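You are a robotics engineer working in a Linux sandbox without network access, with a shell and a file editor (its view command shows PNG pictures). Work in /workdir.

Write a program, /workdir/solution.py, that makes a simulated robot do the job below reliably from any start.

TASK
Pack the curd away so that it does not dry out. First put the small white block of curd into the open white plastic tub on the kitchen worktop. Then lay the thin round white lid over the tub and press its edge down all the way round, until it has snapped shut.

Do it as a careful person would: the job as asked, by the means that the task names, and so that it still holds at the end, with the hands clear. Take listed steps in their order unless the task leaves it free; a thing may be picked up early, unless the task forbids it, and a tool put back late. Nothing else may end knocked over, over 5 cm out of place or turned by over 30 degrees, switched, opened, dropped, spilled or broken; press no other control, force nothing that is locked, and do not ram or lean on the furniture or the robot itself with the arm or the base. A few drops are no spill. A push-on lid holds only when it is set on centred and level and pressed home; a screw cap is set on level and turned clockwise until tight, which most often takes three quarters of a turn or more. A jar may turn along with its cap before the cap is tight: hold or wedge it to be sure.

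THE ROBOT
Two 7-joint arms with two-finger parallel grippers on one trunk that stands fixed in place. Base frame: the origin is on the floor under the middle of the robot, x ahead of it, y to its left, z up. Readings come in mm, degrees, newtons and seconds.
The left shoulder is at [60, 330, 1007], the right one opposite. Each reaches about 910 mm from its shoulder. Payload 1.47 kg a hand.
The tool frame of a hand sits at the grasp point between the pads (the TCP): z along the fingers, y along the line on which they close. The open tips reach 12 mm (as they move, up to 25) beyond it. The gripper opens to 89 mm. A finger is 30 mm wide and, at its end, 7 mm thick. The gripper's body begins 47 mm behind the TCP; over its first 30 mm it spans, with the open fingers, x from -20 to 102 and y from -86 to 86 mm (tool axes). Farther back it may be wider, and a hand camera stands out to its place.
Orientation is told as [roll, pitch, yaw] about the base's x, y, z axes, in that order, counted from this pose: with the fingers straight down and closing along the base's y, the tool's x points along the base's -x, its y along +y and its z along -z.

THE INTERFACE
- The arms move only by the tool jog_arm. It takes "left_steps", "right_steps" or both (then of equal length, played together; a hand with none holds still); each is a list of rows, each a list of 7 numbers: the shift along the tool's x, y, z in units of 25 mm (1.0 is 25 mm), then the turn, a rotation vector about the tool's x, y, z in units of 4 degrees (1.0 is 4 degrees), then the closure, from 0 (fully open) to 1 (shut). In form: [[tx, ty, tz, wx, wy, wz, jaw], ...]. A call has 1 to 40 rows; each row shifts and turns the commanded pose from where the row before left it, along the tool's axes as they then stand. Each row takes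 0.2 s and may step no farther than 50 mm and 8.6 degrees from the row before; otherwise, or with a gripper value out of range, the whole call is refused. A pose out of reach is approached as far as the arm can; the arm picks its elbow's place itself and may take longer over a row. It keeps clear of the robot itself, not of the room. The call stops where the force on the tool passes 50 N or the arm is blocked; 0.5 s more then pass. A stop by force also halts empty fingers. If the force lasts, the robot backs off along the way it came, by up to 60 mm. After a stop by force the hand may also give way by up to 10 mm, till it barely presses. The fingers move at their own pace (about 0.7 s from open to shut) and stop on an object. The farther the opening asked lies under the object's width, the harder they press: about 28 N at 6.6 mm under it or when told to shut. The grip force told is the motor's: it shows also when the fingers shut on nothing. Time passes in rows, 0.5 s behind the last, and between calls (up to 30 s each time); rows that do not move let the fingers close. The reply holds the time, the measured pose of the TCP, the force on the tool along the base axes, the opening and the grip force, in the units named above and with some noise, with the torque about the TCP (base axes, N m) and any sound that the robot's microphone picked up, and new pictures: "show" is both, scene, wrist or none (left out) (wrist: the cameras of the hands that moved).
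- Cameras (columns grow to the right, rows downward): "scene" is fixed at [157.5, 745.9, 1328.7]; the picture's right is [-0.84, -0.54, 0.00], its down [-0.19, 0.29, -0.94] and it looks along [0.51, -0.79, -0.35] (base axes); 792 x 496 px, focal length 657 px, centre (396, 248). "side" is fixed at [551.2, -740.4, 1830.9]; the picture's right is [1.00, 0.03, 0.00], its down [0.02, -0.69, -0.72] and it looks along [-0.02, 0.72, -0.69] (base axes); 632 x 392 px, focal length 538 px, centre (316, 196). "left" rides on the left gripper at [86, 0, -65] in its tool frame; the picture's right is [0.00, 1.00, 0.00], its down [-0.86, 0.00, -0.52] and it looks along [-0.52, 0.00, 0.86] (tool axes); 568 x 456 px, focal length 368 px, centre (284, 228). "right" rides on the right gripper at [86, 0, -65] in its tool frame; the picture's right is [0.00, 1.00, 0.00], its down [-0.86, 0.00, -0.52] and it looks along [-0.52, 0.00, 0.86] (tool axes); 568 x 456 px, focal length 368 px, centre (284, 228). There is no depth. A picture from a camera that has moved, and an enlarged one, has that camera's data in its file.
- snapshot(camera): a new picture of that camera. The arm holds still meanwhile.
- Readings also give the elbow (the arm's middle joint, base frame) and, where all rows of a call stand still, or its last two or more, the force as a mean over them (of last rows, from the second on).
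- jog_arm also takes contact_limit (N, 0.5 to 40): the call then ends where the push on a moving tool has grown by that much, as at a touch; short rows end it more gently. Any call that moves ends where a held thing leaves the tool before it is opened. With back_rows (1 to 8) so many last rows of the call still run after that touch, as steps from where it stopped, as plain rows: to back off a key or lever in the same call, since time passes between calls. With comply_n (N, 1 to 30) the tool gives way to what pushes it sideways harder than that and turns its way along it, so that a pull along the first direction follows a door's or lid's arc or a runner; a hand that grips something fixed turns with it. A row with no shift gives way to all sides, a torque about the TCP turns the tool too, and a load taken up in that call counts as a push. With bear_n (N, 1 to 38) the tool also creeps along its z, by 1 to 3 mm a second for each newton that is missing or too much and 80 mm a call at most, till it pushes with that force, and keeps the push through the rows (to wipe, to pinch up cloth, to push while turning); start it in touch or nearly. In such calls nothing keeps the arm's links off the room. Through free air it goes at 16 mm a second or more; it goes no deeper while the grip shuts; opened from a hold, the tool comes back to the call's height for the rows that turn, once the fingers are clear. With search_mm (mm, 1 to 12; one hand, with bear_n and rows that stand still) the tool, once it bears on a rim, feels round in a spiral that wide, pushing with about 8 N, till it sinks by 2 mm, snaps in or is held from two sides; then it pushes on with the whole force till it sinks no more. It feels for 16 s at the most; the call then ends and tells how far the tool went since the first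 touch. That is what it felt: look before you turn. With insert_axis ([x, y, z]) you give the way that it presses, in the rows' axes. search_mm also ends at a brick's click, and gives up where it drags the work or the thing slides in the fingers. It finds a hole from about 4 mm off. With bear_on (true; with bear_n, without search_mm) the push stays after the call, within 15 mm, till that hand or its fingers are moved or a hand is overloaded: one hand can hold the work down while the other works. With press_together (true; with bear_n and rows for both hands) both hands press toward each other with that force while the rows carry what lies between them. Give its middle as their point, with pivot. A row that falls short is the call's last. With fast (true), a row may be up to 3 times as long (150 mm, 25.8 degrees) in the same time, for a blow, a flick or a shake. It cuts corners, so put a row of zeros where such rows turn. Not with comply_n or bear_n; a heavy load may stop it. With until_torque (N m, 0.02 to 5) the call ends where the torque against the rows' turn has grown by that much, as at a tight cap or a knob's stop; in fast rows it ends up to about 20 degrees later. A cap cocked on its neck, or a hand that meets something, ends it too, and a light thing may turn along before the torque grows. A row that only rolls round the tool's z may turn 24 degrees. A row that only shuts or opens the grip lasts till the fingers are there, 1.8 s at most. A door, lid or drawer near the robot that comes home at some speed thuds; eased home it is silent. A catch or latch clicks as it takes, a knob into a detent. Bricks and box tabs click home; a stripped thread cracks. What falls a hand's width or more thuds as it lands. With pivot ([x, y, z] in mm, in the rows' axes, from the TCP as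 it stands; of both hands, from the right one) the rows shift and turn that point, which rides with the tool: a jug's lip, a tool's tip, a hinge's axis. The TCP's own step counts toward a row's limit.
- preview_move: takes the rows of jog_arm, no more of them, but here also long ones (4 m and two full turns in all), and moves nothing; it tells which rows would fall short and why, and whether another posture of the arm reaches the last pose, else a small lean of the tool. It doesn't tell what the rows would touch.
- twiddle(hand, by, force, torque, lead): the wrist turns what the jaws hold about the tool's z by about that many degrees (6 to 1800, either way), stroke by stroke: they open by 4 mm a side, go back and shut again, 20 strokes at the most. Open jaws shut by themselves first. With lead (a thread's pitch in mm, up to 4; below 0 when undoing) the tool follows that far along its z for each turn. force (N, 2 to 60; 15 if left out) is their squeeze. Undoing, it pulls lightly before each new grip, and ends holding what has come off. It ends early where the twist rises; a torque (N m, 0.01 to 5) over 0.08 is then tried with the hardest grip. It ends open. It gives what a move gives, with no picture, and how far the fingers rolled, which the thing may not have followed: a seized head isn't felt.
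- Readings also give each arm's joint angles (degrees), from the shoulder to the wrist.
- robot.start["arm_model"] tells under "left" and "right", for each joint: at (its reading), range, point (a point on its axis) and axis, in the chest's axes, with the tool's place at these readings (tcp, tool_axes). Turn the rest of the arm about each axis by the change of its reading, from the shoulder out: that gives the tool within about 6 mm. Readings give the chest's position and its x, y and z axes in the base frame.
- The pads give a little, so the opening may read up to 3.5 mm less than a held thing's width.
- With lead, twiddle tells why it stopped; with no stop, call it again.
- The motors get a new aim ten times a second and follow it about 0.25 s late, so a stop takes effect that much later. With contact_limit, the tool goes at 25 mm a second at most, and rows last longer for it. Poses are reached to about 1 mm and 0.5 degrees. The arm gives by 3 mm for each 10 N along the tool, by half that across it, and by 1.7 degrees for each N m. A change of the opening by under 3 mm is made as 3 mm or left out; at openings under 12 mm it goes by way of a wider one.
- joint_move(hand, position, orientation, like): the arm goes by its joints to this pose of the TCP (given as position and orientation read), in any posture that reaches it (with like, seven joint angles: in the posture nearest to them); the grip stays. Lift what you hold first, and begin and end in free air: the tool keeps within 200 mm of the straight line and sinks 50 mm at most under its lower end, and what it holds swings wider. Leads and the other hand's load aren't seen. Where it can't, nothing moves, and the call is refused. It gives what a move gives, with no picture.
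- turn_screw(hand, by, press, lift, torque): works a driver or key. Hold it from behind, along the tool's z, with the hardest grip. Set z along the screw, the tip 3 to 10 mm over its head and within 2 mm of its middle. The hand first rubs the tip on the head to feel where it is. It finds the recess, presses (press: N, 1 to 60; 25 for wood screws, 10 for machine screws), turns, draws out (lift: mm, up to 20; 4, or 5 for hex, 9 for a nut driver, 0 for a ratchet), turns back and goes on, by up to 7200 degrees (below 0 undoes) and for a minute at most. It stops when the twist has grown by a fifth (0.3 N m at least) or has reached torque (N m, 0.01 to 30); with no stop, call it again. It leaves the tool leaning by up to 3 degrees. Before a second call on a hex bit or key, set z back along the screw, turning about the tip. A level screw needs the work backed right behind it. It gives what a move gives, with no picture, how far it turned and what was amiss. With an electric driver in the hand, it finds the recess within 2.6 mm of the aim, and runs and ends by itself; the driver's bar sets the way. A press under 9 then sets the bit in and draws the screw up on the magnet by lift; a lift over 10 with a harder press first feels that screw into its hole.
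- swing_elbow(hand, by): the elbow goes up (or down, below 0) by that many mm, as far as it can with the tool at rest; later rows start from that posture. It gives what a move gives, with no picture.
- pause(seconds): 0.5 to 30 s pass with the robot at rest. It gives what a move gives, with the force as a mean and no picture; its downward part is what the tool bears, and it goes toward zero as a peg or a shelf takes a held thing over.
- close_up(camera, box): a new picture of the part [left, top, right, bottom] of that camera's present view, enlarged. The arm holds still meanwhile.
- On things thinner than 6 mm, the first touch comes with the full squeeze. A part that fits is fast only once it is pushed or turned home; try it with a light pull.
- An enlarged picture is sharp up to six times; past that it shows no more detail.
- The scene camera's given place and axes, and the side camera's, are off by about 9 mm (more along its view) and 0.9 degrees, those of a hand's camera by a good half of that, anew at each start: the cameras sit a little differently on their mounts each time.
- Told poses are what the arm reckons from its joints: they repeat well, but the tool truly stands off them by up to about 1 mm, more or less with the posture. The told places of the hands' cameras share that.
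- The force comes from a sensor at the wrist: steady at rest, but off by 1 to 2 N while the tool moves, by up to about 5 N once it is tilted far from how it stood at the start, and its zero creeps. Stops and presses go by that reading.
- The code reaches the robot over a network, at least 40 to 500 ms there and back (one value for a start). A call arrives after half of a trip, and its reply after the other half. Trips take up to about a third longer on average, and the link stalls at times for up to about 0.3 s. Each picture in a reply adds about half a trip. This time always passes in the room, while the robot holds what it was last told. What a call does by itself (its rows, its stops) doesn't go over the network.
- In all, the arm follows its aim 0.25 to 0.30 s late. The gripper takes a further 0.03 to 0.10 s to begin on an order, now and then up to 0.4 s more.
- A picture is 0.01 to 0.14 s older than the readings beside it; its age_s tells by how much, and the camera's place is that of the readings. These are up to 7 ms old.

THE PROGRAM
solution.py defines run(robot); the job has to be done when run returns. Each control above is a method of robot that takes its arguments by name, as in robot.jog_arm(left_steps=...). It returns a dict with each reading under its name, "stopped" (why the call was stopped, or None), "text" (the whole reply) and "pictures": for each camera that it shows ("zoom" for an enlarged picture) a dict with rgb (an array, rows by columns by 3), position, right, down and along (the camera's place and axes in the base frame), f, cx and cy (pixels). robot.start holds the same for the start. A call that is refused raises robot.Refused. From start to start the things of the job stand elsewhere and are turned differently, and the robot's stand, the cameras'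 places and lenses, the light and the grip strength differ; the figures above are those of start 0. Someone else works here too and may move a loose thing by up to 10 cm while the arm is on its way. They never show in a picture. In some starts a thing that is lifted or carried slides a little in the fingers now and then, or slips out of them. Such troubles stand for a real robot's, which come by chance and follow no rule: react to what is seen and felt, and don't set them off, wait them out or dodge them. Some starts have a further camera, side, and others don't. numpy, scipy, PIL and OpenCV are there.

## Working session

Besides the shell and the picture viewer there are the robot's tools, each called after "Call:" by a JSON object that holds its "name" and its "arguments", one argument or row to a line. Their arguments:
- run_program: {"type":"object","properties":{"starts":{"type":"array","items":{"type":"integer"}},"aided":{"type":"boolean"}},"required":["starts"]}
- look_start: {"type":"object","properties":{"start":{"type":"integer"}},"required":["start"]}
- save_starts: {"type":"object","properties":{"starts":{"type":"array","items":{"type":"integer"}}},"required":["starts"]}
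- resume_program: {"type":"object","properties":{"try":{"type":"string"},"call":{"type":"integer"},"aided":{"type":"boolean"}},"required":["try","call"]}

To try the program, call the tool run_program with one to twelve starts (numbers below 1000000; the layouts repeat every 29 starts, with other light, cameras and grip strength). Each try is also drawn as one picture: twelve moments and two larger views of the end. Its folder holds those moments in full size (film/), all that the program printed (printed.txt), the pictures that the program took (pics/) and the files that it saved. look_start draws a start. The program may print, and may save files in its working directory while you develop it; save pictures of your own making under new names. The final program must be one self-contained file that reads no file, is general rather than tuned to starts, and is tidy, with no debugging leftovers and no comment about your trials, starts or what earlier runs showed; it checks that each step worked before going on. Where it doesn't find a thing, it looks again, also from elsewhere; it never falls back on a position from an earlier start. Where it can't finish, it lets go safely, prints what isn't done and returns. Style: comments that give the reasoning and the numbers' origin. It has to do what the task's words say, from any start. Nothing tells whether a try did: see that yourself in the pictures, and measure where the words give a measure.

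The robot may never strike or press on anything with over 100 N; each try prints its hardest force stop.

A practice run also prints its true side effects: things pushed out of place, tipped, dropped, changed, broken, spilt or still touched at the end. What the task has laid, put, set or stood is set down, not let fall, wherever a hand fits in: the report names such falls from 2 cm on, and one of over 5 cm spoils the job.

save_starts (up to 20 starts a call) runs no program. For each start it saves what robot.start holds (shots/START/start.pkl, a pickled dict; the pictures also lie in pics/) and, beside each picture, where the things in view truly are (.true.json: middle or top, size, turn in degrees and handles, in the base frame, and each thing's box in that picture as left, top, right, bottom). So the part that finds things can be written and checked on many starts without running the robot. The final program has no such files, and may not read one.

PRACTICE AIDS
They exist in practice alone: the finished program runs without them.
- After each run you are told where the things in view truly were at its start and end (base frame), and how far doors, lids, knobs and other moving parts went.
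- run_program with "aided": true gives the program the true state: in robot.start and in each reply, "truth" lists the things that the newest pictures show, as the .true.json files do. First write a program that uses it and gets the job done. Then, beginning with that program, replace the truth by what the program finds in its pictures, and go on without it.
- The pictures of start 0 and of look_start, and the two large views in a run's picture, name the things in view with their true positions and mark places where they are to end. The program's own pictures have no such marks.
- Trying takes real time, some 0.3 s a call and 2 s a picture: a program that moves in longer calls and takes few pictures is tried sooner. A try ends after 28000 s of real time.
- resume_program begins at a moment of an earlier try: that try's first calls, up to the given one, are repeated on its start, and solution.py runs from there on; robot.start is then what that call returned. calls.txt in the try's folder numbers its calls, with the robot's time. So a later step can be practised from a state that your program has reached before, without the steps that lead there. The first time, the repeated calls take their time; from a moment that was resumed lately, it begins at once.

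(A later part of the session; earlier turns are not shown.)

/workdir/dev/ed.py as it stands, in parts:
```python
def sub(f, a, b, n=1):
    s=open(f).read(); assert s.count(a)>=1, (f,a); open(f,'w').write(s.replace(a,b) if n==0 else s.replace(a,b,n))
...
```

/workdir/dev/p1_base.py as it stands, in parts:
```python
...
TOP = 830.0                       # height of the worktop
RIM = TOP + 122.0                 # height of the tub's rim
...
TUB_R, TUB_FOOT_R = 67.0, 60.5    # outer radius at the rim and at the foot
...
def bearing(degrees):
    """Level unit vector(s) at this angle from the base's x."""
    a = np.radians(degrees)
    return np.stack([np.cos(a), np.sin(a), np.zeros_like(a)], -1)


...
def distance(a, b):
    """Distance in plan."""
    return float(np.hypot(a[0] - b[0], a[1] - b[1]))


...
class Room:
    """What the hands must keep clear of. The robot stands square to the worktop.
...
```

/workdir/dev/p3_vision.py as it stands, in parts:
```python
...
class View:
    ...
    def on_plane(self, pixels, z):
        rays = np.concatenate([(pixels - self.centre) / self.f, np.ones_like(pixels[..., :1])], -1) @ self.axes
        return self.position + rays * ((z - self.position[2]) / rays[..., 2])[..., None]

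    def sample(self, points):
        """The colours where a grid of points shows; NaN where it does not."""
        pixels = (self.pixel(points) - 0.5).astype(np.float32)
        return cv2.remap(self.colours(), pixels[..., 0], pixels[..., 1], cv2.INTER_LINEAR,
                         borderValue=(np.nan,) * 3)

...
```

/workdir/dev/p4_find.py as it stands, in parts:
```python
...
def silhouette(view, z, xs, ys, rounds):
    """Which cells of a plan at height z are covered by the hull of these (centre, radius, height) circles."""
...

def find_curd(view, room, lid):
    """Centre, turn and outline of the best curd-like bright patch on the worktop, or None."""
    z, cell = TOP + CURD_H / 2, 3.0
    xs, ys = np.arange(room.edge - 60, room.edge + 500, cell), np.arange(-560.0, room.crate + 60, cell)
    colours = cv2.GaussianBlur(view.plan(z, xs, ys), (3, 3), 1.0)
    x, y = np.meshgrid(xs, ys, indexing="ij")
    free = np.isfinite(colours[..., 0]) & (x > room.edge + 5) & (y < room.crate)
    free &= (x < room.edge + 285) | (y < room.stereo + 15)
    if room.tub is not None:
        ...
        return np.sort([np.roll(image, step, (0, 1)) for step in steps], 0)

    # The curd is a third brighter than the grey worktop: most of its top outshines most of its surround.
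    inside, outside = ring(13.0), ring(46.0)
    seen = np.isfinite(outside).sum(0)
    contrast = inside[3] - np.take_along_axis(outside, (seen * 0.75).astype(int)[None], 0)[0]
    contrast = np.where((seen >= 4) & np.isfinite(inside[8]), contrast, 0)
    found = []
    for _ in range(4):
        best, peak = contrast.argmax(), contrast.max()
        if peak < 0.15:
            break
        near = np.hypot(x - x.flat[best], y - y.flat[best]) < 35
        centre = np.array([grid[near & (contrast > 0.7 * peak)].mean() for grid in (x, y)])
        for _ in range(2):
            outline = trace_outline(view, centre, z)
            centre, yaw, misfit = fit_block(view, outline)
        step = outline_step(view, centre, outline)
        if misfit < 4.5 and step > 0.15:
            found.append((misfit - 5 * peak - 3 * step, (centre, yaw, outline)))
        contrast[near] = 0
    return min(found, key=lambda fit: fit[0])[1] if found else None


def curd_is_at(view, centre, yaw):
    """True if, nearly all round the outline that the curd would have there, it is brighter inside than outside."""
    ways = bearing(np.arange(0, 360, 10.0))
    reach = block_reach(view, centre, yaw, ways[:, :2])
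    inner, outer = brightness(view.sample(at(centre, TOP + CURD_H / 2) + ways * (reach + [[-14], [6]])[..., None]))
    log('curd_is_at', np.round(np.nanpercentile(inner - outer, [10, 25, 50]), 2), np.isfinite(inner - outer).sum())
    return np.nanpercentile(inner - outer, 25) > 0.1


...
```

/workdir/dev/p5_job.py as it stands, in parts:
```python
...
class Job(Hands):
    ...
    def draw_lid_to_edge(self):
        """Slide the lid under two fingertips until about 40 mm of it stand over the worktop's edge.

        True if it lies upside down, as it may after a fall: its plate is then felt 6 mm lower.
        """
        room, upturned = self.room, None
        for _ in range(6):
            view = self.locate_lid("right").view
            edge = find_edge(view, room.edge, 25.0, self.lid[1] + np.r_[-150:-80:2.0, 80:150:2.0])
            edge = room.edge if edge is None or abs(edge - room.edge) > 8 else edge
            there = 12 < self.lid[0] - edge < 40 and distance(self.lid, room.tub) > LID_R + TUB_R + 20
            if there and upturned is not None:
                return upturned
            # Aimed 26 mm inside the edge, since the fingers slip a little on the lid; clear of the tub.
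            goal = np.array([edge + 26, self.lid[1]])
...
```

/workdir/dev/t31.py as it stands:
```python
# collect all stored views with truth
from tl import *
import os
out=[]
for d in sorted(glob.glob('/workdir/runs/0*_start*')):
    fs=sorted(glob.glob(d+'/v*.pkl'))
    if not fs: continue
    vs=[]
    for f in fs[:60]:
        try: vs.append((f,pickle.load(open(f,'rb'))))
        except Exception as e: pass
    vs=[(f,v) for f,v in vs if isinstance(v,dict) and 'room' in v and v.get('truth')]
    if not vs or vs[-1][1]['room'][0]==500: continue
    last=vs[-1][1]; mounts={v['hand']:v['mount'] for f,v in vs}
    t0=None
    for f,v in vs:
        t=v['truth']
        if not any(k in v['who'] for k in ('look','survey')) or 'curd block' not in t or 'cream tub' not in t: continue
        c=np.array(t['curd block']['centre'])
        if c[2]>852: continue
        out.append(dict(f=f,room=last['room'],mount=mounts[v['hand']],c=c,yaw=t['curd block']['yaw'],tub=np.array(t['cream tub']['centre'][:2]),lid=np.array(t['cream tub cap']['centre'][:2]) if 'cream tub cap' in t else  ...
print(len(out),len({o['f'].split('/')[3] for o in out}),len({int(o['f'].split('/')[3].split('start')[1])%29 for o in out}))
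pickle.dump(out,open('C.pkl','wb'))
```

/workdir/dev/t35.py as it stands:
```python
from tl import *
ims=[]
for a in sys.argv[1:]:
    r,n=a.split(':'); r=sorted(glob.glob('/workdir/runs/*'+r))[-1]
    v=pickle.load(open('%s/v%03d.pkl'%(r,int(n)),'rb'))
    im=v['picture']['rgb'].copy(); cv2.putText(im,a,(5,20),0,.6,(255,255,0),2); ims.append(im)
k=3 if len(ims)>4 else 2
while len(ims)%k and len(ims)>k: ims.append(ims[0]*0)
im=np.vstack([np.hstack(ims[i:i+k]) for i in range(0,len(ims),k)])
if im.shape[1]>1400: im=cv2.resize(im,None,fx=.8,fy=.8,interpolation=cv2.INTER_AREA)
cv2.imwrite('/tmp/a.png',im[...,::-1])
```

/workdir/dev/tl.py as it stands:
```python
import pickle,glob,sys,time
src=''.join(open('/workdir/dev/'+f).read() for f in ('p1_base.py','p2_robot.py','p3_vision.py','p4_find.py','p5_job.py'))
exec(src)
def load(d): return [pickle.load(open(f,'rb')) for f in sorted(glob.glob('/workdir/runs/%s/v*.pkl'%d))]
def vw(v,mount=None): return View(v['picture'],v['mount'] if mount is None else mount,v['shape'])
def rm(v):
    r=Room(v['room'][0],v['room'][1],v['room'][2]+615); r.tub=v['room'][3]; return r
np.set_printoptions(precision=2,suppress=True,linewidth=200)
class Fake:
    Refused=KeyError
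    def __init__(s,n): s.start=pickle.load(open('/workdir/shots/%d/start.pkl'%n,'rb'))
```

```bash
cd /workdir/dev; python3 t31.py; cat > t41.py <<'E'
from tl import *
import warnings; warnings.simplefilter('ignore')
log=lambda *a:None
src=open('p4_find.py').read()
src=src[src.index('def find_curd'):src.index('def curd_is_at')]
src=src.replace("        if misfit < 4.5","        ALL.append((centre,float(peak),misfit,float(step)))\n        if misfit < 4.5").replace("peak < 0.15","peak < 0.04").replace("range(4)","range(6)")
exec(src)
C=pickle.load(open('C.pkl','rb'))
res=[]
for o in C[int(sys.argv[1])::2]:
    v=pickle.load(open(o['f'],'rb')); view=vw(v,o['mount'])
    r=Room(o['room'][0],o['room'][1],o['room'][2]+615); r.tub=o['tub']
    pts=o['c']+30*bearing(np.arange(0,360,30.)); vis=np.isfinite(view.sample(pts[None])[0,:,0]).mean()
    xs=np.arange(o['c'][0]-30,o['c'][0]+31,3.); ys=np.arange(o['c'][1]-30,o['c'][1]+31,3.)
    hid=silhouette(view,850,xs,ys,[(r.tub,TUB_FOOT_R,TOP),(r.tub,TUB_R,RIM)]).mean()
    ALL=[]
    find_curd(view,r,o['lid'])
    res.append(dict(f=o['f'],vis=vis,hid=hid,all=[(distance(c,o['c']),p,m,s,*c) for c,p,m,s in ALL],off=distance(view.on_plane(view.centre,850),o['c'])))
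pickle.dump(res,open('R%s.pkl'%sys.argv[1],'wb'))
E
export OMP_NUM_THREADS=1; time (python3 t41.py 0 & python3 t41.py 1; wait)
```

```text
1550 100 29
real	1m16.454s
user	2m23.929s
sys	0m6.102s
```

```bash
cd /workdir/dev; cat > t42.py <<'E'
import pickle,numpy as np
R=pickle.load(open('R0.pkl','rb'))+pickle.load(open('R1.pkl','rb'))
def ev(rule,score):
    out={}
    for name,sel in (('full',lambda r:r['vis']==1 and r['hid']<0.02),('part',lambda r:r['vis']>0.4 and r['hid']<0.5 and not(r['vis']==1 and r['hid']<0.02)),('hidden',lambda r:not(r['vis']>0.4 and r['hid']<0.5)),('close',lambda r:r['off']<30 and r['hid']<0.02)):
        S=[r for r in R if sel(r)]; none=false=0
        for r in S:
            c=[a for a in r['all'] if rule(*a[1:4])]
            if not c: none+=1
            elif min(c,key=lambda a:score(*a[1:4]))[0]>25: false+=1
        out[name]=(len(S),none,false)
    return out
sc=lambda p,m,s:m-5*p-3*s
print(ev(lambda p,m,s:p>.15 and m<4.5 and s>.15,sc))
for t in (.1,.07,.04): print(t,ev(lambda p,m,s:p>t and m<4.5 and s>.15,sc))
for t in (.1,.07,.04): print(t,'m3',ev(lambda p,m,s:p>t and m<(4.5 if p>.15 else 3) and s>.15,sc))
for t in (.1,.07,.04): print(t,'s.1',ev(lambda p,m,s:p>t and m<4.5 and s>.1,sc))
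print('false cands')
for r in R:
    for a in r['all']:
        if a[0]>25 and a[2]<4.5 and a[3]>.12: print(r['f'][14:],round(r['vis'],1),round(r['hid'],1),np.round(a,2))
print('missed')
for r in R:
    if r['vis']==1 and r['hid']<0.02 and not any(a[0]<25 and a[2]<4.5 and a[3]>.15 for a in r['all']): print(r['f'][14:],round(r['off']),[np.round(a,2).tolist() for a in r['all'] if a[0]<40])
E
python3 t42.py
```

```text
{'full': (633, 17, 0), 'part': (281, 124, 0), 'hidden': (636, 633, 3), 'close': (204, 13, 0)}
0.1 {'full': (633, 1, 0), 'part': (281, 116, 2), 'hidden': (636, 628, 8), 'close': (204, 0, 0)}
0.07 {'full': (633, 1, 0), 'part': (281, 113, 5), 'hidden': (636, 623, 13), 'close': (204, 0, 0)}
0.04 {'full': (633, 1, 0), 'part': (281, 108, 10), 'hidden': (636, 622, 14), 'close': (204, 0, 0)}
0.1 m3 {'full': (633, 1, 0), 'part': (281, 122, 0), 'hidden': (636, 632, 4), 'close': (204, 0, 0)}
0.07 m3 {'full': (633, 1, 0), 'part': (281, 121, 1), 'hidden': (636, 631, 5), 'close': (204, 0, 0)}
0.04 m3 {'full': (633, 1, 0), 'part': (281, 121, 1), 'hidden': (636, 631, 5), 'close': (204, 0, 0)}
0.1 s.1 {'full': (633, 1, 0), 'part': (281, 113, 2), 'hidden': (636, 627, 9), 'close': (204, 0, 0)}
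0.07 s.1 {'full': (633, 1, 0), 'part': (281, 108, 6), 'hidden': (636, 619, 17), 'close': (204, 0, 0)}
0.04 s.1 {'full': (633, 1, 0), 'part': (281, 101, 13), 'hidden': (636, 614, 22), 'close': (204, 0, 0)}
false cands
021_start11/v005.pkl 1.0 0.0 [1.5446e+02 1.3000e-01 3.2300e+00 1.8000e-01 8.0260e+02 2.8113e+02]
021_start19/v005.pkl 1.0 0.0 [1.3276e+02 1.1000e-01 3.0800e+00 2.4000e-01 7.9403e+02 2.5276e+02]
021_start19/v005.pkl 1.0 0.0 [1.1355e+02 6.0000e-02 2.9900e+00 1.6000e-01 7.9550e+02 3.2749e+02]
027_start12/v020.pkl 0.6 0.0 [5.3332e+02 9.0000e-02 3.8600e+00 2.4000e-01 9.7590e+02 2.1900e+00]
030_start1/v024.pkl 1.0 0.0 [2.2158e+02 1.0000e-01 4.4800e+00 2.0000e-01 5.6201e+02 6.9040e+01]
030_start1/v044.pkl 1.0 0.0 [2.2411e+02 1.1000e-01 4.4400e+00 2.0000e-01 5.6002e+02 6.7490e+01]
030_start1/v048.pkl 1.0 0.0 [2.2374e+02 1.1000e-01 3.9900e+00 2.0000e-01 5.5956e+02 6.8820e+01]
030_start1/v052.pkl 1.0 0.0 [2.2370e+02 1.1000e-01 4.4300e+00 2.1000e-01 5.6073e+02 6.7160e+01]
030_start1/v056.pkl 1.0 0.0 [2.2608e+02 1.0000e-01 4.4100e+00 2.0000e-01 5.5890e+02 6.5630e+01]
030_start1/v056.pkl 1.0 0.0 [6.6130e+01 5.0000e-02 4.4800e+00 1.7000e-01 8.0978e+02 1.8074e+02]
030_start5/v037.pkl 1.0 0.0 [2.1366e+02 3.1000e-01 3.4100e+00 1.7000e-01 7.7905e+02 2.9470e+02]
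030_start9/v026.pkl 1.0 0.0 [ 1.8061e+02  1.3000e-01  4.0100e+00  2.0000e-01  9.4639e+02 -4.9060e+01]
030_start9/v034.pkl 1.0 0.0 [ 1.8094e+02  1.7000e-01  3.6500e+00  2.7000e-01  9.4648e+02 -4.9540e+01]
030_start9/v042.pkl 1.0 0.0 [ 1.7780e+02  1.7000e-01  2.8200e+00  2.9000e-01  9.4589e+02 -4.4290e+01]
030_start9/v046.pkl 1.0 0.0 [ 1.7755e+02  1.8000e-01  2.4200e+00  3.1000e-01  9.4560e+02 -4.4310e+01]
030_start9/v054.pkl 1.0 0.0 [ 1.7005e+02  1.4000e-01  4.2900e+00  1.8000e-01  9.4363e+02 -3.1980e+01]
030_start9/v054.pkl 1.0 0.0 [ 1.8602e+02  7.0000e-02  4.4400e+00  2.0000e-01  9.5067e+02 -5.2450e+01]
031_start0/v004.pkl 1.0 0.0 [1.8566e+02 1.4000e-01 4.0500e+00 4.2000e-01 8.0409e+02 4.5034e+02]
031_start1/v016.pkl 1.0 0.0 [2.226e+02 1.100e-01 4.390e+00 1.900e-01 5.617e+02 6.769e+01]
031_start1/v020.pkl 1.0 0.0 [6.3420e+01 1.7000e-01 3.4000e+00 1.9000e-01 8.0609e+02 1.7694e+02]
031_start1/v024.pkl 1.0 0.0 [2.2368e+02 1.1000e-01 4.4000e+00 2.1000e-01 5.6033e+02 6.7780e+01]
031_start1/v035.pkl 1.0 0.0 [2.4387e+02 1.1000e-01 4.4800e+00 1.9000e-01 5.5955e+02 6.6920e+01]
031_start1/v039.pkl 1.0 0.0 [7.6530e+01 2.6000e-01 4.2900e+00 2.1000e-01 7.9959e+02 2.5893e+02]
031_start9/v016.pkl 1.0 0.0 [2.4183e+02 1.5000e-01 4.5000e+00 2.0000e-01 8.0081e+02 2.8463e+02]
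033_start28/v004.pkl 1.0 0.0 [1.1422e+02 1.8000e-01 3.6300e+00 1.8000e-01 8.0282e+02 4.3668e+02]
043_start10/v026.pkl 1.0 0.0 [1.2701e+02 9.0000e-02 4.2000e+00 3.9000e-01 8.5441e+02 2.1444e+02]
043_start24/v022.pkl 0.0 0.0 [1.5324e+02 2.2000e-01 3.3500e+00 1.3000e-01 8.0901e+02 2.0461e+02]
044_start0/v004.pkl 1.0 0.0 [1.8255e+02 1.5000e-01 3.9900e+00 2.6000e-01 8.0490e+02 4.4525e+02]
044_start1/v016.pkl 1.0 0.0 [2.2316e+02 1.1000e-01 3.7200e+00 1.8000e-01 5.6142e+02 6.7130e+01]
044_start1/v020.pkl 1.0 0.0 [6.3730e+01 1.8000e-01 3.7900e+00 2.0000e-01 8.0614e+02 1.7603e+02]
044_start1/v024.pkl 1.0 0.0 [2.2339e+02 1.0000e-01 4.4100e+00 2.1000e-01 5.6018e+02 6.8510e+01]
044_start10/v026.pkl 1.0 0.0 [1.2739e+02 1.1000e-01 3.6300e+00 3.9000e-01 8.5458e+02 2.1509e+02]
044_start20/v022.pkl 0.5 0.0 [4.0847e+02 5.0000e-02 3.3900e+00 1.8000e-01 9.6713e+02 6.0700e+00]
056_start1/v020.pkl 1.0 0.0 [6.4460e+01 1.7000e-01 3.7000e+00 2.0000e-01 8.0687e+02 1.7594e+02]
056_start13/v051.pkl 0.0 0.0 [ 9.3466e+02  1.0000e-01  4.4300e+00  2.9000e-01  9.7752e+02 -4.7872e+02]
056_start13/v051.pkl 0.0 0.0 [ 8.4508e+02  7.0000e-02  3.2300e+00  3.2000e-01  9.7672e+02 -3.7747e+02]
056_start13/v076.pkl 0.0 0.0 [ 5.92630e+02  1.90000e-01  4.19000e+00  2.70000e-01  1.01281e+03
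 -2.27600e+01]
060_start1/v016.pkl 1.0 0.0 [6.4830e+01 8.0000e-02 4.0400e+00 1.2000e-01 8.0861e+02 1.8149e+02]
060_start1/v020.pkl 1.0 0.0 [6.3650e+01 2.0000e-01 3.5200e+00 1.5000e-01 8.0632e+02 1.7690e+02]
060_start1/v024.pkl 1.0 0.0 [2.2269e+02 1.1000e-01 4.3300e+00 2.2000e-01 5.6116e+02 6.8310e+01]
060_start1/v024.pkl 1.0 0.0 [6.4140e+01 6.0000e-02 3.9700e+00 1.2000e-01 8.0732e+02 1.7887e+02]
060_start12/v026.pkl 0.0 0.0 [5.3804e+02 1.1000e-01 3.6100e+00 2.4000e-01 9.8218e+02 2.0500e+00]
061_start17/v004.pkl 1.0 0.0 [9.4550e+01 1.5000e-01 3.9800e+00 4.4000e-01 8.0396e+02 4.1149e+02]
061_start17/v018.pkl 0.0 0.0 [ 4.7409e+02  1.0000e-01  3.8900e+00  2.0000e-01  9.8072e+02 -2.5310e+01]
061_start22/v024.pkl 0.0 0.0 [2.5238e+02 9.0000e-02 3.5300e+00 1.3000e-01 5.6214e+02 1.6110e+01]
061_start22/v034.pkl 0.8 0.0 [1.8116e+02 9.0000e-02 3.6200e+00 1.4000e-01 5.6278e+02 1.6460e+01]
061_start25/v018.pkl 0.7 0.0 [ 4.58940e+02  7.00000e-02  3.50000e+00  1.30000e-01  1.02408e+03
 -9.83700e+01]
061_start26/v004.pkl 1.0 0.0 [1.8312e+02 9.0000e-02 3.6000e+00 1.9000e-01 8.0473e+02 4.2194e+02]
061_start28/v004.pkl 1.0 0.0 [8.4130e+01 6.0000e-02 3.5800e+00 2.1000e-01 8.0295e+02 2.8201e+02]
062_start1002/v018.pkl 0.3 0.0 [ 5.26960e+02  1.20000e-01  4.38000e+00  2.00000e-01  1.04575e+03
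 -1.46790e+02]
062_start1003/v004.pkl 1.0 0.0 [9.5140e+01 7.0000e-02 4.5000e+00 3.2000e-01 8.0360e+02 4.1354e+02]
062_start1003/v030.pkl 0.4 0.0 [ 4.6784e+02  1.1000e-01  4.3200e+00  2.7000e-01  9.6659e+02 -2.6950e+01]
062_start1004/v004.pkl 1.0 0.0 [1.3363e+02 9.0000e-02 3.6300e+00 4.2000e-01 8.0357e+02 4.0054e+02]
062_start1006/v018.pkl 0.6 0.0 [ 4.3356e+02  7.0000e-02  4.0000e+00  2.2000e-01  9.4655e+02 -4.0370e+01]
062_start1007/v058.pkl 0.0 0.0 [1.8594e+02 8.0000e-02 4.4100e+00 2.0000e-01 8.0394e+02 2.6676e+02]
062_start1011/v018.pkl 0.6 0.0 [ 4.56340e+02  7.00000e-02  3.97000e+00  1.60000e-01  1.01774e+03
 -9.98200e+01]
062_start1011/v018.pkl 0.6 0.0 [ 4.55710e+02  5.00000e-02  3.97000e+00  1.60000e-01  1.01702e+03
 -9.95600e+01]
063_start2003/v022.pkl 0.0 0.0 [ 5.6301e+02  6.0000e-02  4.5000e+00  1.3000e-01  9.6860e+02 -4.7620e+01]
064_start2007/v004.pkl 1.0 0.0 [1.0172e+02 1.6000e-01 3.0300e+00 2.3000e-01 8.0259e+02 2.8993e+02]
064_start2007/v004.pkl 1.0 0.0 [1.8348e+02 1.3000e-01 4.3900e+00 3.6000e-01 8.0106e+02 4.4879e+02]
064_start2008/v004.pkl 1.0 0.0 [1.6153e+02 1.3000e-01 3.3000e+00 3.4000e-01 8.0545e+02 4.2327e+02]
065_start1020/v028.pkl 1.0 0.0 [2.1442e+02 3.5000e-01 3.2100e+00 1.3000e-01 7.7982e+02 2.9562e+02]
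065_start1020/v037.pkl 1.0 0.0 [2.2497e+02 2.6000e-01 3.7200e+00 2.2000e-01 8.0092e+02 2.9844e+02]
065_start1021/v020.pkl 1.0 0.0 [3.9539e+02 8.0000e-02 3.9900e+00 1.7000e-01 9.6637e+02 1.8900e+00]
065_start1021/v024.pkl 0.9 0.0 [1.0822e+02 9.0000e-02 4.5000e+00 1.5000e-01 8.0642e+02 2.7055e+02]
065_start1022/v004.pkl 1.0 0.0 [1.6016e+02 1.4000e-01 4.2400e+00 3.2000e-01 8.0543e+02 4.2026e+02]
065_start1023/v026.pkl 1.0 0.0 [1.3292e+02 5.0000e-02 2.8700e+00 2.0000e-01 8.0777e+02 3.3885e+02]
065_start1024/v073.pkl 1.0 0.0 [ 3.0764e+02  5.0000e-02  2.7100e+00  2.3000e-01  9.6092e+02 -5.9500e+01]
065_start1024/v082.pkl 1.0 0.0 [ 2.9595e+02  8.0000e-02  3.4700e+00  2.3000e-01  9.5223e+02 -4.3640e+01]
065_start1024/v086.pkl 1.0 0.0 [ 3.67160e+02  6.00000e-02  4.17000e+00  1.50000e-01  1.01181e+03
 -9.93200e+01]
065_start1024/v090.pkl 0.0 0.0 [ 5.1904e+02  1.0000e-01  2.4000e+00  1.8000e-01  9.7890e+02 -4.0130e+02]
065_start1024/v090.pkl 0.0 0.0 [ 4.6349e+02  7.0000e-02  3.2500e+00  2.8000e-01  9.8015e+02 -3.2710e+02]
065_start1024/v106.pkl 1.0 0.0 [ 3.0826e+02  5.0000e-02  2.2200e+00  1.9000e-01  9.6149e+02 -5.9760e+01]
065_start1024/v115.pkl 1.0 0.0 [ 2.9556e+02  1.1000e-01  3.5900e+00  2.3000e-01  9.5187e+02 -4.3470e+01]
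065_start1024/v139.pkl 1.0 0.0 [ 3.0800e+02  5.0000e-02  2.4300e+00  1.7000e-01  9.6133e+02 -5.9300e+01]
019_start6/v018.pkl 1.0 0.0 [ 3.9525e+02  7.0000e-02  4.2100e+00  1.7000e-01  9.6251e+02 -1.3700e+00]
021_start11/v034.pkl 1.0 0.0 [1.4785e+02 1.6000e-01 3.2000e+00 1.3000e-01 8.0048e+02 2.0559e+02]
021_start11/v034.pkl 1.0 0.0 [1.5510e+02 1.3000e-01 2.6900e+00 2.0000e-01 8.0414e+02 2.8296e+02]
021_start19/v021.pkl 1.0 0.0 [1.3094e+02 9.0000e-02 2.9600e+00 2.4000e-01 7.9537e+02 2.5413e+02]
027_start0/v004.pkl 1.0 0.0 [1.8629e+02 1.2000e-01 3.1600e+00 4.1000e-01 8.0378e+02 4.5149e+02]
027_start12/v004.pkl 0.8 0.0 [2.2835e+02 1.7000e-01 4.4400e+00 4.6000e-01 8.0389e+02 4.3005e+02]
027_start12/v018.pkl 0.0 0.0 [5.3825e+02 1.3000e-01 3.3200e+00 2.3000e-01 9.8263e+02 2.2300e+00]
027_start6/v018.pkl 1.0 0.0 [ 3.9520e+02  6.0000e-02  4.4700e+00  1.5000e-01  9.6176e+02 -1.9700e+00]
030_start0/v004.pkl 1.0 0.0 [1.8246e+02 1.4000e-01 4.0200e+00 3.1000e-01 8.0217e+02 4.4777e+02]
030_start1/v004.pkl 1.0 0.0 [1.6349e+02 9.0000e-02 3.8000e+00 3.2000e-01 8.0497e+02 3.4610e+02]
030_start1/v022.pkl 1.0 0.0 [ 3.6989e+02  6.0000e-02  4.3100e+00  1.4000e-01  9.6505e+02 -1.0332e+02]
031_start1/v004.pkl 1.0 0.0 [1.6447e+02 9.0000e-02 3.5600e+00 2.7000e-01 8.0642e+02 3.4658e+02]
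031_start1/v022.pkl 1.0 0.0 [ 3.6812e+02  5.0000e-02  4.2700e+00  1.4000e-01  9.6469e+02 -1.0138e+02]
031_start9/v038.pkl 1.0 0.0 [ 1.8651e+02  6.0000e-02  4.3200e+00  2.0000e-01  9.5134e+02 -5.2270e+01]
043_start10/v016.pkl 0.0 0.0 [1.2003e+02 3.1000e-01 4.0600e+00 2.0000e-01 8.5397e+02 1.7779e+02]
043_start10/v020.pkl 1.0 0.0 [1.2489e+02 4.2000e-01 4.2300e+00 1.3000e-01 8.5082e+02 2.1817e+02]
043_start10/v020.pkl 1.0 0.0 [1.1833e+02 3.2000e-01 4.4600e+00 3.1000e-01 8.5216e+02 1.6772e+02]
043_start10/v020.pkl 1.0 0.0 [ 5.31350e+02  1.20000e-01  3.57000e+00  2.00000e-01  1.00985e+03
 -2.80140e+02]
043_start20/v020.pkl 0.4 0.0 [ 4.3938e+02  5.0000e-02  4.1300e+00  1.7000e-01  9.6589e+02 -3.4010e+01]
043_start24/v020.pkl 0.4 0.0 [ 5.69500e+02  1.20000e-01  4.03000e+00  2.00000e-01  1.00425e+03
 -1.71220e+02]
044_start1/v004.pkl 1.0 0.0 [1.6267e+02 8.0000e-02 4.2900e+00 3.0000e-01 8.0565e+02 3.4494e+02]
044_start1/v022.pkl 1.0 0.0 [ 3.6888e+02  5.0000e-02  3.6200e+00  1.3000e-01  9.6369e+02 -1.0306e+02]
044_start10/v020.pkl 1.0 0.0 [1.2493e+02 4.3000e-01 4.3800e+00 1.3000e-01 8.5073e+02 2.1852e+02]
044_start10/v020.pkl 1.0 0.0 [1.1607e+02 3.0000e-01 4.1900e+00 2.7000e-01 8.4952e+02 1.6273e+02]
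044_start20/v020.pkl 0.4 0.0 [ 4.4033e+02  6.0000e-02  3.5400e+00  1.4000e-01  9.6708e+02 -3.4320e+01]
044_start20/v024.pkl 1.0 0.0 [1.8600e+02 1.9000e-01 4.3800e+00 2.1000e-01 8.4835e+02 4.4190e+02]
044_start20/v028.pkl 0.4 0.0 [1.0806e+02 9.0000e-02 3.5400e+00 1.6000e-01 8.0757e+02 3.6054e+02]
044_start20/v028.pkl 0.4 0.0 [ 5.2221e+02  9.0000e-02  2.5100e+00  1.5000e-01  9.4337e+02 -1.4466e+02]
056_start0/v004.pkl 1.0 0.0 [1.8536e+02 1.3000e-01 4.1900e+00 4.2000e-01 8.0366e+02 4.5033e+02]
056_start1/v004.pkl 1.0 0.0 [1.6142e+02 7.0000e-02 3.1800e+00 3.3000e-01 8.0659e+02 3.4321e+02]
056_start1/v004.pkl 1.0 0.0 [6.7920e+01 6.0000e-02 2.7300e+00 2.6000e-01 8.1270e+02 1.8851e+02]
056_start1/v022.pkl 1.0 0.0 [ 3.6890e+02  6.0000e-02  3.9000e+00  1.7000e-01  9.6427e+02 -1.0266e+02]
056_start13/v049.pkl 0.0 0.0 [4.1641e+02 7.0000e-02 4.1600e+00 2.0000e-01 8.4659e+02 5.6770e+01]
056_start13/v074.pkl 0.0 0.0 [ 5.9777e+02  6.0000e-02  3.3800e+00  2.9000e-01  9.5214e+02 -9.2540e+01]
056_start13/v078.pkl 0.0 0.0 [ 9.3483e+02  9.0000e-02  3.8600e+00  2.8000e-01  9.7933e+02 -4.7799e+02]
056_start13/v078.pkl 0.0 0.0 [ 9.1105e+02  9.0000e-02  2.5500e+00  1.8000e-01  9.7624e+02 -4.5285e+02]
056_start13/v078.pkl 0.0 0.0 [ 8.4501e+02  7.0000e-02  3.2000e+00  3.2000e-01  9.7707e+02 -3.7720e+02]
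060_start1/v004.pkl 1.0 0.0 [1.6309e+02 8.0000e-02 3.4500e+00 3.8000e-01 8.0562e+02 3.4541e+02]
060_start1/v004.pkl 1.0 0.0 [6.7500e+01 6.0000e-02 2.9800e+00 2.5000e-01 8.1224e+02 1.8811e+02]
060_start1/v022.pkl 1.0 0.0 [ 3.6851e+02  5.0000e-02  3.9000e+00  1.4000e-01  9.6454e+02 -1.0198e+02]
060_start12/v028.pkl 0.7 0.0 [5.3397e+02 9.0000e-02 3.5200e+00 2.1000e-01 9.7682e+02 2.2400e+00]
060_start7/v004.pkl 1.0 0.0 [1.5734e+02 6.0000e-02 3.7900e+00 2.7000e-01 8.0182e+02 4.2116e+02]
060_start9/v016.pkl 1.0 0.0 [2.4611e+02 1.6000e-01 4.4400e+00 2.1000e-01 8.0318e+02 2.8880e+02]
061_start17/v033.pkl 0.7 0.0 [1.0592e+02 1.6000e-01 2.3500e+00 2.0000e-01 8.0917e+02 2.4761e+02]
061_start18/v004.pkl 1.0 0.0 [1.4182e+02 8.0000e-02 3.7400e+00 3.8000e-01 8.0662e+02 4.0820e+02]
061_start19/v004.pkl 1.0 0.0 [1.8169e+02 1.8000e-01 2.7200e+00 2.0000e-01 8.0464e+02 1.8995e+02]
061_start21/v016.pkl 0.4 0.0 [1.6624e+02 7.0000e-02 4.1400e+00 2.0000e-01 8.0324e+02 2.5783e+02]
061_start22/v004.pkl 1.0 0.0 [2.0264e+02 8.0000e-02 4.2300e+00 2.6000e-01 8.0654e+02 2.7126e+02]
062_start1003/v028.pkl 0.0 0.0 [ 4.6827e+02  9.0000e-02  4.1100e+00  2.7000e-01  9.7138e+02 -2.4440e+01]
062_start1003/v036.pkl 1.0 0.0 [9.2430e+01 1.4000e-01 3.7000e+00 2.0000e-01 7.9788e+02 4.1817e+02]
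062_start1005/v016.pkl 1.0 0.0 [2.4047e+02 7.0000e-02 4.0200e+00 1.3000e-01 5.5957e+02 1.1704e+02]
062_start1005/v024.pkl 1.0 0.0 [2.3989e+02 7.0000e-02 3.7700e+00 1.3000e-01 5.5889e+02 1.1811e+02]
062_start1010/v018.pkl 0.0 0.0 [4.33920e+02 9.00000e-02 1.79000e+00 1.50000e-01 1.01255e+03 1.12900e+01]
062_start1010/v022.pkl 0.0 0.0 [1.4852e+02 1.9000e-01 4.3200e+00 1.6000e-01 8.0722e+02 2.0971e+02]
062_start1010/v022.pkl 0.0 0.0 [ 4.58180e+02  9.00000e-02  2.57000e+00  1.90000e-01  1.00329e+03
 -3.19400e+01]
062_start1011/v020.pkl 1.0 0.0 [ 4.55940e+02  5.00000e-02  3.95000e+00  1.50000e-01  1.01974e+03
 -9.78500e+01]
062_start1011/v047.pkl 0.8 0.0 [1.6922e+02 5.0000e-02 4.3900e+00 2.2000e-01 6.1565e+02 6.6010e+01]
062_start1012/v004.pkl 1.0 0.0 [1.8336e+02 1.5000e-01 4.1600e+00 3.4000e-01 8.0310e+02 4.2842e+02]
063_start2002/v020.pkl 1.0 0.0 [5.8940e+01 7.0000e-02 4.0900e+00 2.0000e-01 8.0255e+02 1.8126e+02]
063_start2004/v018.pkl 1.0 0.0 [4.69250e+02 6.00000e-02 4.01000e+00 1.50000e-01 1.00622e+03 1.94000e+00]
064_start2007/v016.pkl 1.0 0.0 [1.0736e+02 1.4000e-01 4.1700e+00 1.3000e-01 8.0558e+02 2.7069e+02]
064_start2007/v024.pkl 0.9 0.0 [1.0739e+02 1.6000e-01 4.1100e+00 1.5000e-01 8.0552e+02 2.7037e+02]
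065_start1015/v004.pkl 1.0 0.0 [1.8516e+02 9.0000e-02 3.6900e+00 2.9000e-01 8.0328e+02 4.5041e+02]
065_start1015/v018.pkl 0.5 0.0 [3.7592e+02 5.0000e-02 4.1600e+00 1.5000e-01 9.3675e+02 4.3250e+01]
065_start1015/v022.pkl 0.7 0.0 [4.1138e+02 1.2000e-01 2.7800e+00 1.6000e-01 9.7345e+02 2.9770e+01]
065_start1020/v004.pkl 1.0 0.0 [2.6249e+02 7.0000e-02 3.6900e+00 3.1000e-01 8.0490e+02 3.4705e+02]
065_start1020/v072.pkl 1.0 0.0 [ 2.9876e+02  2.3000e-01  4.3900e+00  2.0000e-01  9.8629e+02 -1.9112e+02]
065_start1021/v004.pkl 1.0 0.0 [1.8352e+02 1.3000e-01 3.6300e+00 2.7000e-01 8.0181e+02 4.4836e+02]
065_start1021/v004.pkl 1.0 0.0 [1.0262e+02 1.0000e-01 2.6500e+00 2.0000e-01 8.0356e+02 2.9167e+02]
065_start1024/v026.pkl 1.0 0.0 [ 1.7683e+02  1.7000e-01  3.3700e+00  2.6000e-01  9.4121e+02 -5.0310e+01]
065_start1024/v037.pkl 1.0 0.0 [ 2.6324e+02  2.2000e-01  3.6300e+00  2.0000e-01  9.4438e+02 -1.2586e+02]
065_start1024/v037.pkl 1.0 0.0 [ 2.4121e+02  1.6000e-01  3.7500e+00  2.8000e-01  9.4609e+02 -5.2430e+01]
missed
033_start15/v479.pkl 143 []
```

```bash
cd /workdir/dev; cat > /tmp/x.py <<'E'
from ed import *
sub('p4_find.py','''        if peak < 0.15:
''','''        if peak < 0.07:
''')
sub('p4_find.py','''        if misfit < 4.5 and step > 0.15:
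''','''        # In the arm's shadow it is hardly brighter than the worktop; its outline then has to tell.
        if misfit < 4.5 and step > 0.15 and peak > 0.15 or misfit < 2.5 and step > 0.22:
''')
E
cat ed.py; PYTHONPATH=. python3 /tmp/x.py; cat t39.py; cat t37.py t38.py; ./lg.sh 065_start1020 26 60 2>/dev/null | cut -c1-200 | head -30; python3 t35.py 065_start1020:28 065_start1020:37 065_start1020:39 065_start1020:41
```

```text
def sub(f, a, b, n=1):
    s=open(f).read(); assert s.count(a)>=1, (f,a); open(f,'w').write(s.replace(a,b) if n==0 else s.replace(a,b,n))
def between(f, a, b, new):
    s=open(f).read(); i=s.index(a); j=s.index(b,i+1) if b else len(s); open(f,'w').write(s[:i]+new+s[j:])
from t37 import *
S=samples(); cases=[S[i] for i in (80,82,214,222)]+[(5,np.array([888,91.]),73),(5,np.array([915,85.]),20),(15,np.array([890,110.]),20),(9,np.array([860,62.]),20)]
for n,c,yaw in cases:
    j=mk(n,c); out=[]
    for kind in ('grasp','rake','top'):
        res=[]
        if kind=='grasp':
            opts=[(h,l,s,CURD_W+0.45*abs(((h-yaw+45)%90)-45)+12) for h in range(0,360,10) for l in range(-72,73,8) for s in (-20,-10,0,10,20)]
        else: opts=[(h,l,s,w) for h in range(0,360,15) for l in range(-64,65,8) for s in (-20,-10,0,10,20) for w in (0.,)]
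        for h,l,s,w in opts:
            axes=downward(h,l,s); shape=hand_balls(w)
            if kind=='grasp': pos=at(c,850)-axes[:,2]*(tip_reach(46)-10)
            elif kind=='rake':
                if abs(l)>40: continue
                pos=at(c+[55,0],TOP+18)-axes[:,2]*tip_reach(w)
            else: pos=at(c,870)-fingertip(axes,w)
            b=placed(shape,pos,axes)
            if (b[:,2]-b[:,3]).min()<TOP-1: continue
            g=j.room.clearance(b,worktop=False)
            if g<2: continue
            res.append((g,h,l,s,w,pos,axes))
        res.sort(key=lambda r:-r[0]); ok=[]
        for g,h,l,s,w,pos,axes in res[:150]:
            for hand in SIDE:
                for q in j.arms[hand].postures(pos,axes):
                    gg=j.room.clearance(j.arms[hand].balls(q))
                    if gg>2: ok.append((round(min(g,gg)),hand[0],h,l,s))
        out.append('%s hand-only %d ok %d %s'%(kind,len(res),len(ok),sorted(ok)[::-1][:2]))
    print(n,c.round(),' | '.join(out))
# planner coverage for moved curds: t37.py part
from tl import *
import tl
tl.log=lambda *a:None
L=pickle.load(open('LAY.pkl','rb'))
def mk(n,c=None):
    o=L[n]; j=Job(Fake(n)); e,cr,end,t=o['room']; j.room=Room(e,cr,end+615); j.room.tub=t.copy(); j.lid=o['lid']; j.curd=c
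    return j
def samples():
    rng=np.random.default_rng(1); S=[]
    for n in range(29):
        j=mk(n); k=0
        while k<14:
            c=L[n]['curd'][:2]+rng.uniform(50,100)*bearing(rng.uniform(0,360))[:2]
            if j.room.clearance(np.array([[*c,850,0]]),tub=False,worktop=False)<30 or distance(c,j.room.tub)<102 or c[0]-j.room.edge<45: continue
            S.append((n,c,rng.uniform(0,90))); k+=1
    return S
if __name__=='__main__':
    R=[]
    for i,(n,c,yaw) in enumerate(samples()):
        if i%2!=int(sys.argv[1]): continue
        j=mk(n,c); t=time.time(); ch=j.choose_grasp(yaw); how='direct'; info=None
        if ch is None:
            sl=[]; j.slide_tub=lambda by: sl.append(by)
            try: j.make_way(yaw); how='tub%.0f'%np.linalg.norm(sl[0])
            except Failed: how='NONE'
        else:
            ax=ch[1][3]; info=(ch[0],round(np.degrees(np.arccos(min(-ax[2,2],1)))),round(((np.degrees(np.arctan2(ax[1,1],ax[0,1]))-yaw+45)%90)-45))
        R.append((i,n,c,yaw,how,info,time.time()-t)); pickle.dump(R,open('P%s.pkl'%sys.argv[1],'wb'))
from t37 import *
from collections import Counter
R=sorted(pickle.load(open('P0.pkl','rb'))+pickle.load(open('P1.pkl','rb')),key=lambda r:r[0])
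print(len(R),Counter(r[4] for r in R),'time',np.percentile([r[6] for r in R],[50,90,100]))
print('lean',sorted(Counter(r[5][1]//8*8 for r in R if r[5]).items()),'askew',sorted(Counter(abs(r[5][2])//6*6 for r in R if r[5]).items()),Counter(r[5][0] for r in R if r[5]))
for r in R:
    if r[4]=='NONE':
        e,cr,end,t=L[r[1]]['room']; print(r[0],'L',r[1],'x-e %.0f'%(r[2][0]-e),'y-stereo %.0f'%(r[2][1]-cr+240),'y-rack %.0f'%(r[2][1]-end-502),'x %.0f'%r[2][0],'t%.0f'%r[6],end=' | ')
26 locate>look>picture l t39 p 543,52.2,1132.4 o 0.1,31.2,150 F -1,0.8,0.1 w 88.8 ff 0.1  | ock 820,85,850 t0 | tub 575,26 | cap 630,-200,835 t0 
relief 0.012069664895534515 False [0. 0.]
27 locate>look>transfer l t41 p 744.4,91.3,1092.4 o -0.2,39.2,179.8 F -1.4,1.7,0.3 w 88.8 ff 0  | ock 820,85,850 t0 | tub 575,26 | cap 630,-200,835 t0 
28 locate>look>picture l t41 p 744.4,91.3,1092.4 o -0.2,39.2,179.8 F -1.4,1.7,0.3 w 88.8 ff 0  | ock 820,85,850 t0 | tub 575,26 | cap 630,-200,835 t0 
29 pack_curd>take_curd>transfer l t43 p 718.6,90.1,1162.7 o -0.2,39.3,179.7 F -1.9,1.2,0.4 w 88.8 ff 0  | ock 820,85,850 t0 | tub 575,26 | cap 630,-200,835 t0 
30 pack_curd>take_curd>transfer l t46 p 785.3,70.2,927.6 o -11.1,-23.6,49.3 F -0.7,0.6,0.2 w 88.8 ff 0.1  | ock 888,91,850 t0 | tub 575,26 | cap 630,-200,835 t0 
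31 take_curd>mv l t47 p 794.6,74.9,906.3 o -10.7,-23.4,49.7 F -1,0.5,0 w 88.8 ff 0.1  | ock 888,91,850 t0 | tub 575,26 | cap 630,-200,835 t0 
32 pack_curd>take_curd>picture l t47 p 794.6,74.9,906.3 o -10.7,-23.4,49.7 F -1,0.5,0 w 88.8 ff 0.1  | ock 888,91,850 t0 | tub 575,26 | cap 630,-200,835 t0 
curd_is_at [-0.17 -0.06  0.  ] 36
FAILED the curd is no longer where it was
33 back_off>shift>line l t49 p 767.4,62.1,971 o -10.9,-23.5,49.7 F -0.7,0.7,0.3 w 88.8 ff 0  | ock 888,91,850 t0 | tub 575,26 | cap 630,-200,835 t0 
34 locate>look>transfer l t52 p 541.2,46.2,1132 o 0.2,31.1,149.7 F -0.6,0.4,0.6 w 88.8 ff 0.1  | ock 888,91,850 t0 | tub 575,26 | cap 630,-200,835 t0 
35 locate>look>picture l t52 p 541.2,46.2,1132 o 0.2,31.1,149.7 F -0.6,0.4,0.6 w 88.8 ff 0.1  | ock 888,91,850 t0 | tub 575,26 | cap 630,-200,835 t0 
relief 0.012194234877824783 False [0. 0.]
36 locate>look>transfer l t53 p 745.4,85.1,1092.2 o 0.3,39,180 F -1,1.2,0.7 w 88.8 ff 0  | ock 888,91,850 t0 | tub 575,26 | cap 630,-200,835 t0 
37 locate>look>picture l t53 p 745.4,85.1,1092.2 o 0.3,39,180 F -1,1.2,0.7 w 88.8 ff 0  | ock 888,91,850 t0 | tub 575,26 | cap 630,-200,835 t0 
38 locate>look>transfer l t54 p 720.1,84.2,1162.6 o 0.2,39.2,179.9 F -0.9,1.1,-0.6 w 88.8 ff 0.1  | ock 888,91,850 t0 | tub 575,26 | cap 630,-200,835 t0 
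39 locate>look>transfer l t57 p 722.7,91.8,1040.8 o -0.1,63.2,180 F -1.8,2.2,0.4 w 88.8 ff 0.1  | ock 888,91,850 t0 | tub 575,26 | cap 630,-200,835 t0 
40 locate>look>picture l t57 p 722.7,91.8,1040.8 o -0.1,63.2,180 F -1.8,2.2,0.4 w 88.8 ff 0.1  | ock 888,91,850 t0 | tub 575,26 | cap 630,-200,835 t0 
FAILED the curd lies where no hand fits
41 locate>look>transfer l t61 p 541,46.6,1131.5 o 0.1,31,149.3 F -0.7,0.9,0.2 w 88.8 ff 0.1  | ock 888,91,850 t0 | tub 575,26 | cap 630,-200,835 t0 
42 locate>look>picture l t61 p 541,46.6,1131.5 o 0.1,31,149.3 F -0.7,0.9,0.2 w 88.8 ff 0.1  | ock 888,91,850 t0 | tub 575,26 | cap 630,-200,835 t0 
relief 0.011500664055347443 False [0. 0.]
43 locate>look>transfer l t64 p 722.9,91.2,1040.9 o -0.1,63.1,-180 F -1.9,2.3,0.6 w 88.8 ff 0.1  | ock 888,91,850 t0 | tub 575,26 | cap 630,-200,835 t0 
44 locate>look>picture l t64 p 722.9,91.2,1040.9 o -0.1,63.1,-180 F -1.9,2.3,0.6 w 88.8 ff 0.1  | ock 888,91,850 t0 | tub 575,26 | cap 630,-200,835 t0 
FAILED the curd lies where no hand fits
45 locate>look>transfer l t69 p 540.8,46.4,1131.6 o 0,31.1,149.5 F -0.8,0.6,-0.1 w 88.8 ff 0.1  | ock 888,91,850 t0 | tub 575,26 | cap 630,-200,835 t0 
46 locate>look>picture l t69 p 540.8,46.4,1131.6 o 0,31.1,149.5 F -0.8,0.6,-0.1 w 88.8 ff 0.1  | ock 888,91,850 t0 | tub 575,26 | cap 630,-200,835 t0 
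relief 0.012015458196401596 False [0. 0.]
47 locate>look>transfer l t72 p 723.4,90.9,1040.9 o 0.1,63.2,-179.9 F -1.9,2,0.4 w 88.8 ff 0.1  | ock 888,91,850 t0 | tub 575,26 | cap 630,-200,835 t0 Traceback (most recent call last):
  File "/workdir/dev/t35.py", line 5, in <module>
    v=pickle.load(open('%s/v%03d.pkl'%(r,int(n)),'rb'))
                  ~~~~^^^^^^^^^^^^^^^^^^^^^^^^^^^^^^^^
FileNotFoundError: [Errno 2] No such file or directory: '/workdir/runs/065_start1020/v039.pkl'
```

```bash
cd /workdir/dev; python3 t35.py 065_start1020:37 065_start1020:40; python3 - <<'E'
import pickle
v=pickle.load(open('/workdir/runs/065_start1020/v040.pkl','rb')); print(v['room']); 
for k,t in v['truth'].items(): print(k,t.get('centre'),t.get('size'),t.get('yaw'))
E
```

```text
(524.25, 384.0, -516.5, array([575.74097953,  26.27338272]))
curd block [888.0, 91.0, 850.0] [55.0, 52.0, 40.0] -17.0
cream tub [575.0, 26.0, 891.0] [134.0, 134.0, 122.0] 180.0
cream tub cap [630.0, -200.0, 835.0] [142.0, 142.0, 10.0] 180.0
honey jar lid [610.0, 504.0, 936.0] [73.0, 73.0, 12.0] -120.0
honey jar [610.0, 504.0, 883.0] [80.0, 80.0, 94.0] -120.0
low crate [635.0, 594.0, 915.0] [420.0, 250.0, 170.0] -90.0
stereo tuning knob [777.0, 189.0, 1020.0] None None
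far kitchen drawer [707.0, -310.0, 725.0] None None
cheese tub None [86.0, 86.0] 180.0
stereo volume knob [777.0, 284.0, 1020.0] None None
stereo power knob [777.0, 379.0, 1020.0] None None
far cassette flap [781.0, 219.0, 911.0] None None
near cassette flap [781.0, 349.0, 911.0] None None
glue bottle [880.0, 334.0, 1215.0] [36.0, 36.0, 100.0] 180.0
stereo [919.0, 284.0, 998.0] [274.0, 262.0, 337.0] -90.0
middle kitchen drawer [707.0, 110.0, 725.0] None None
```

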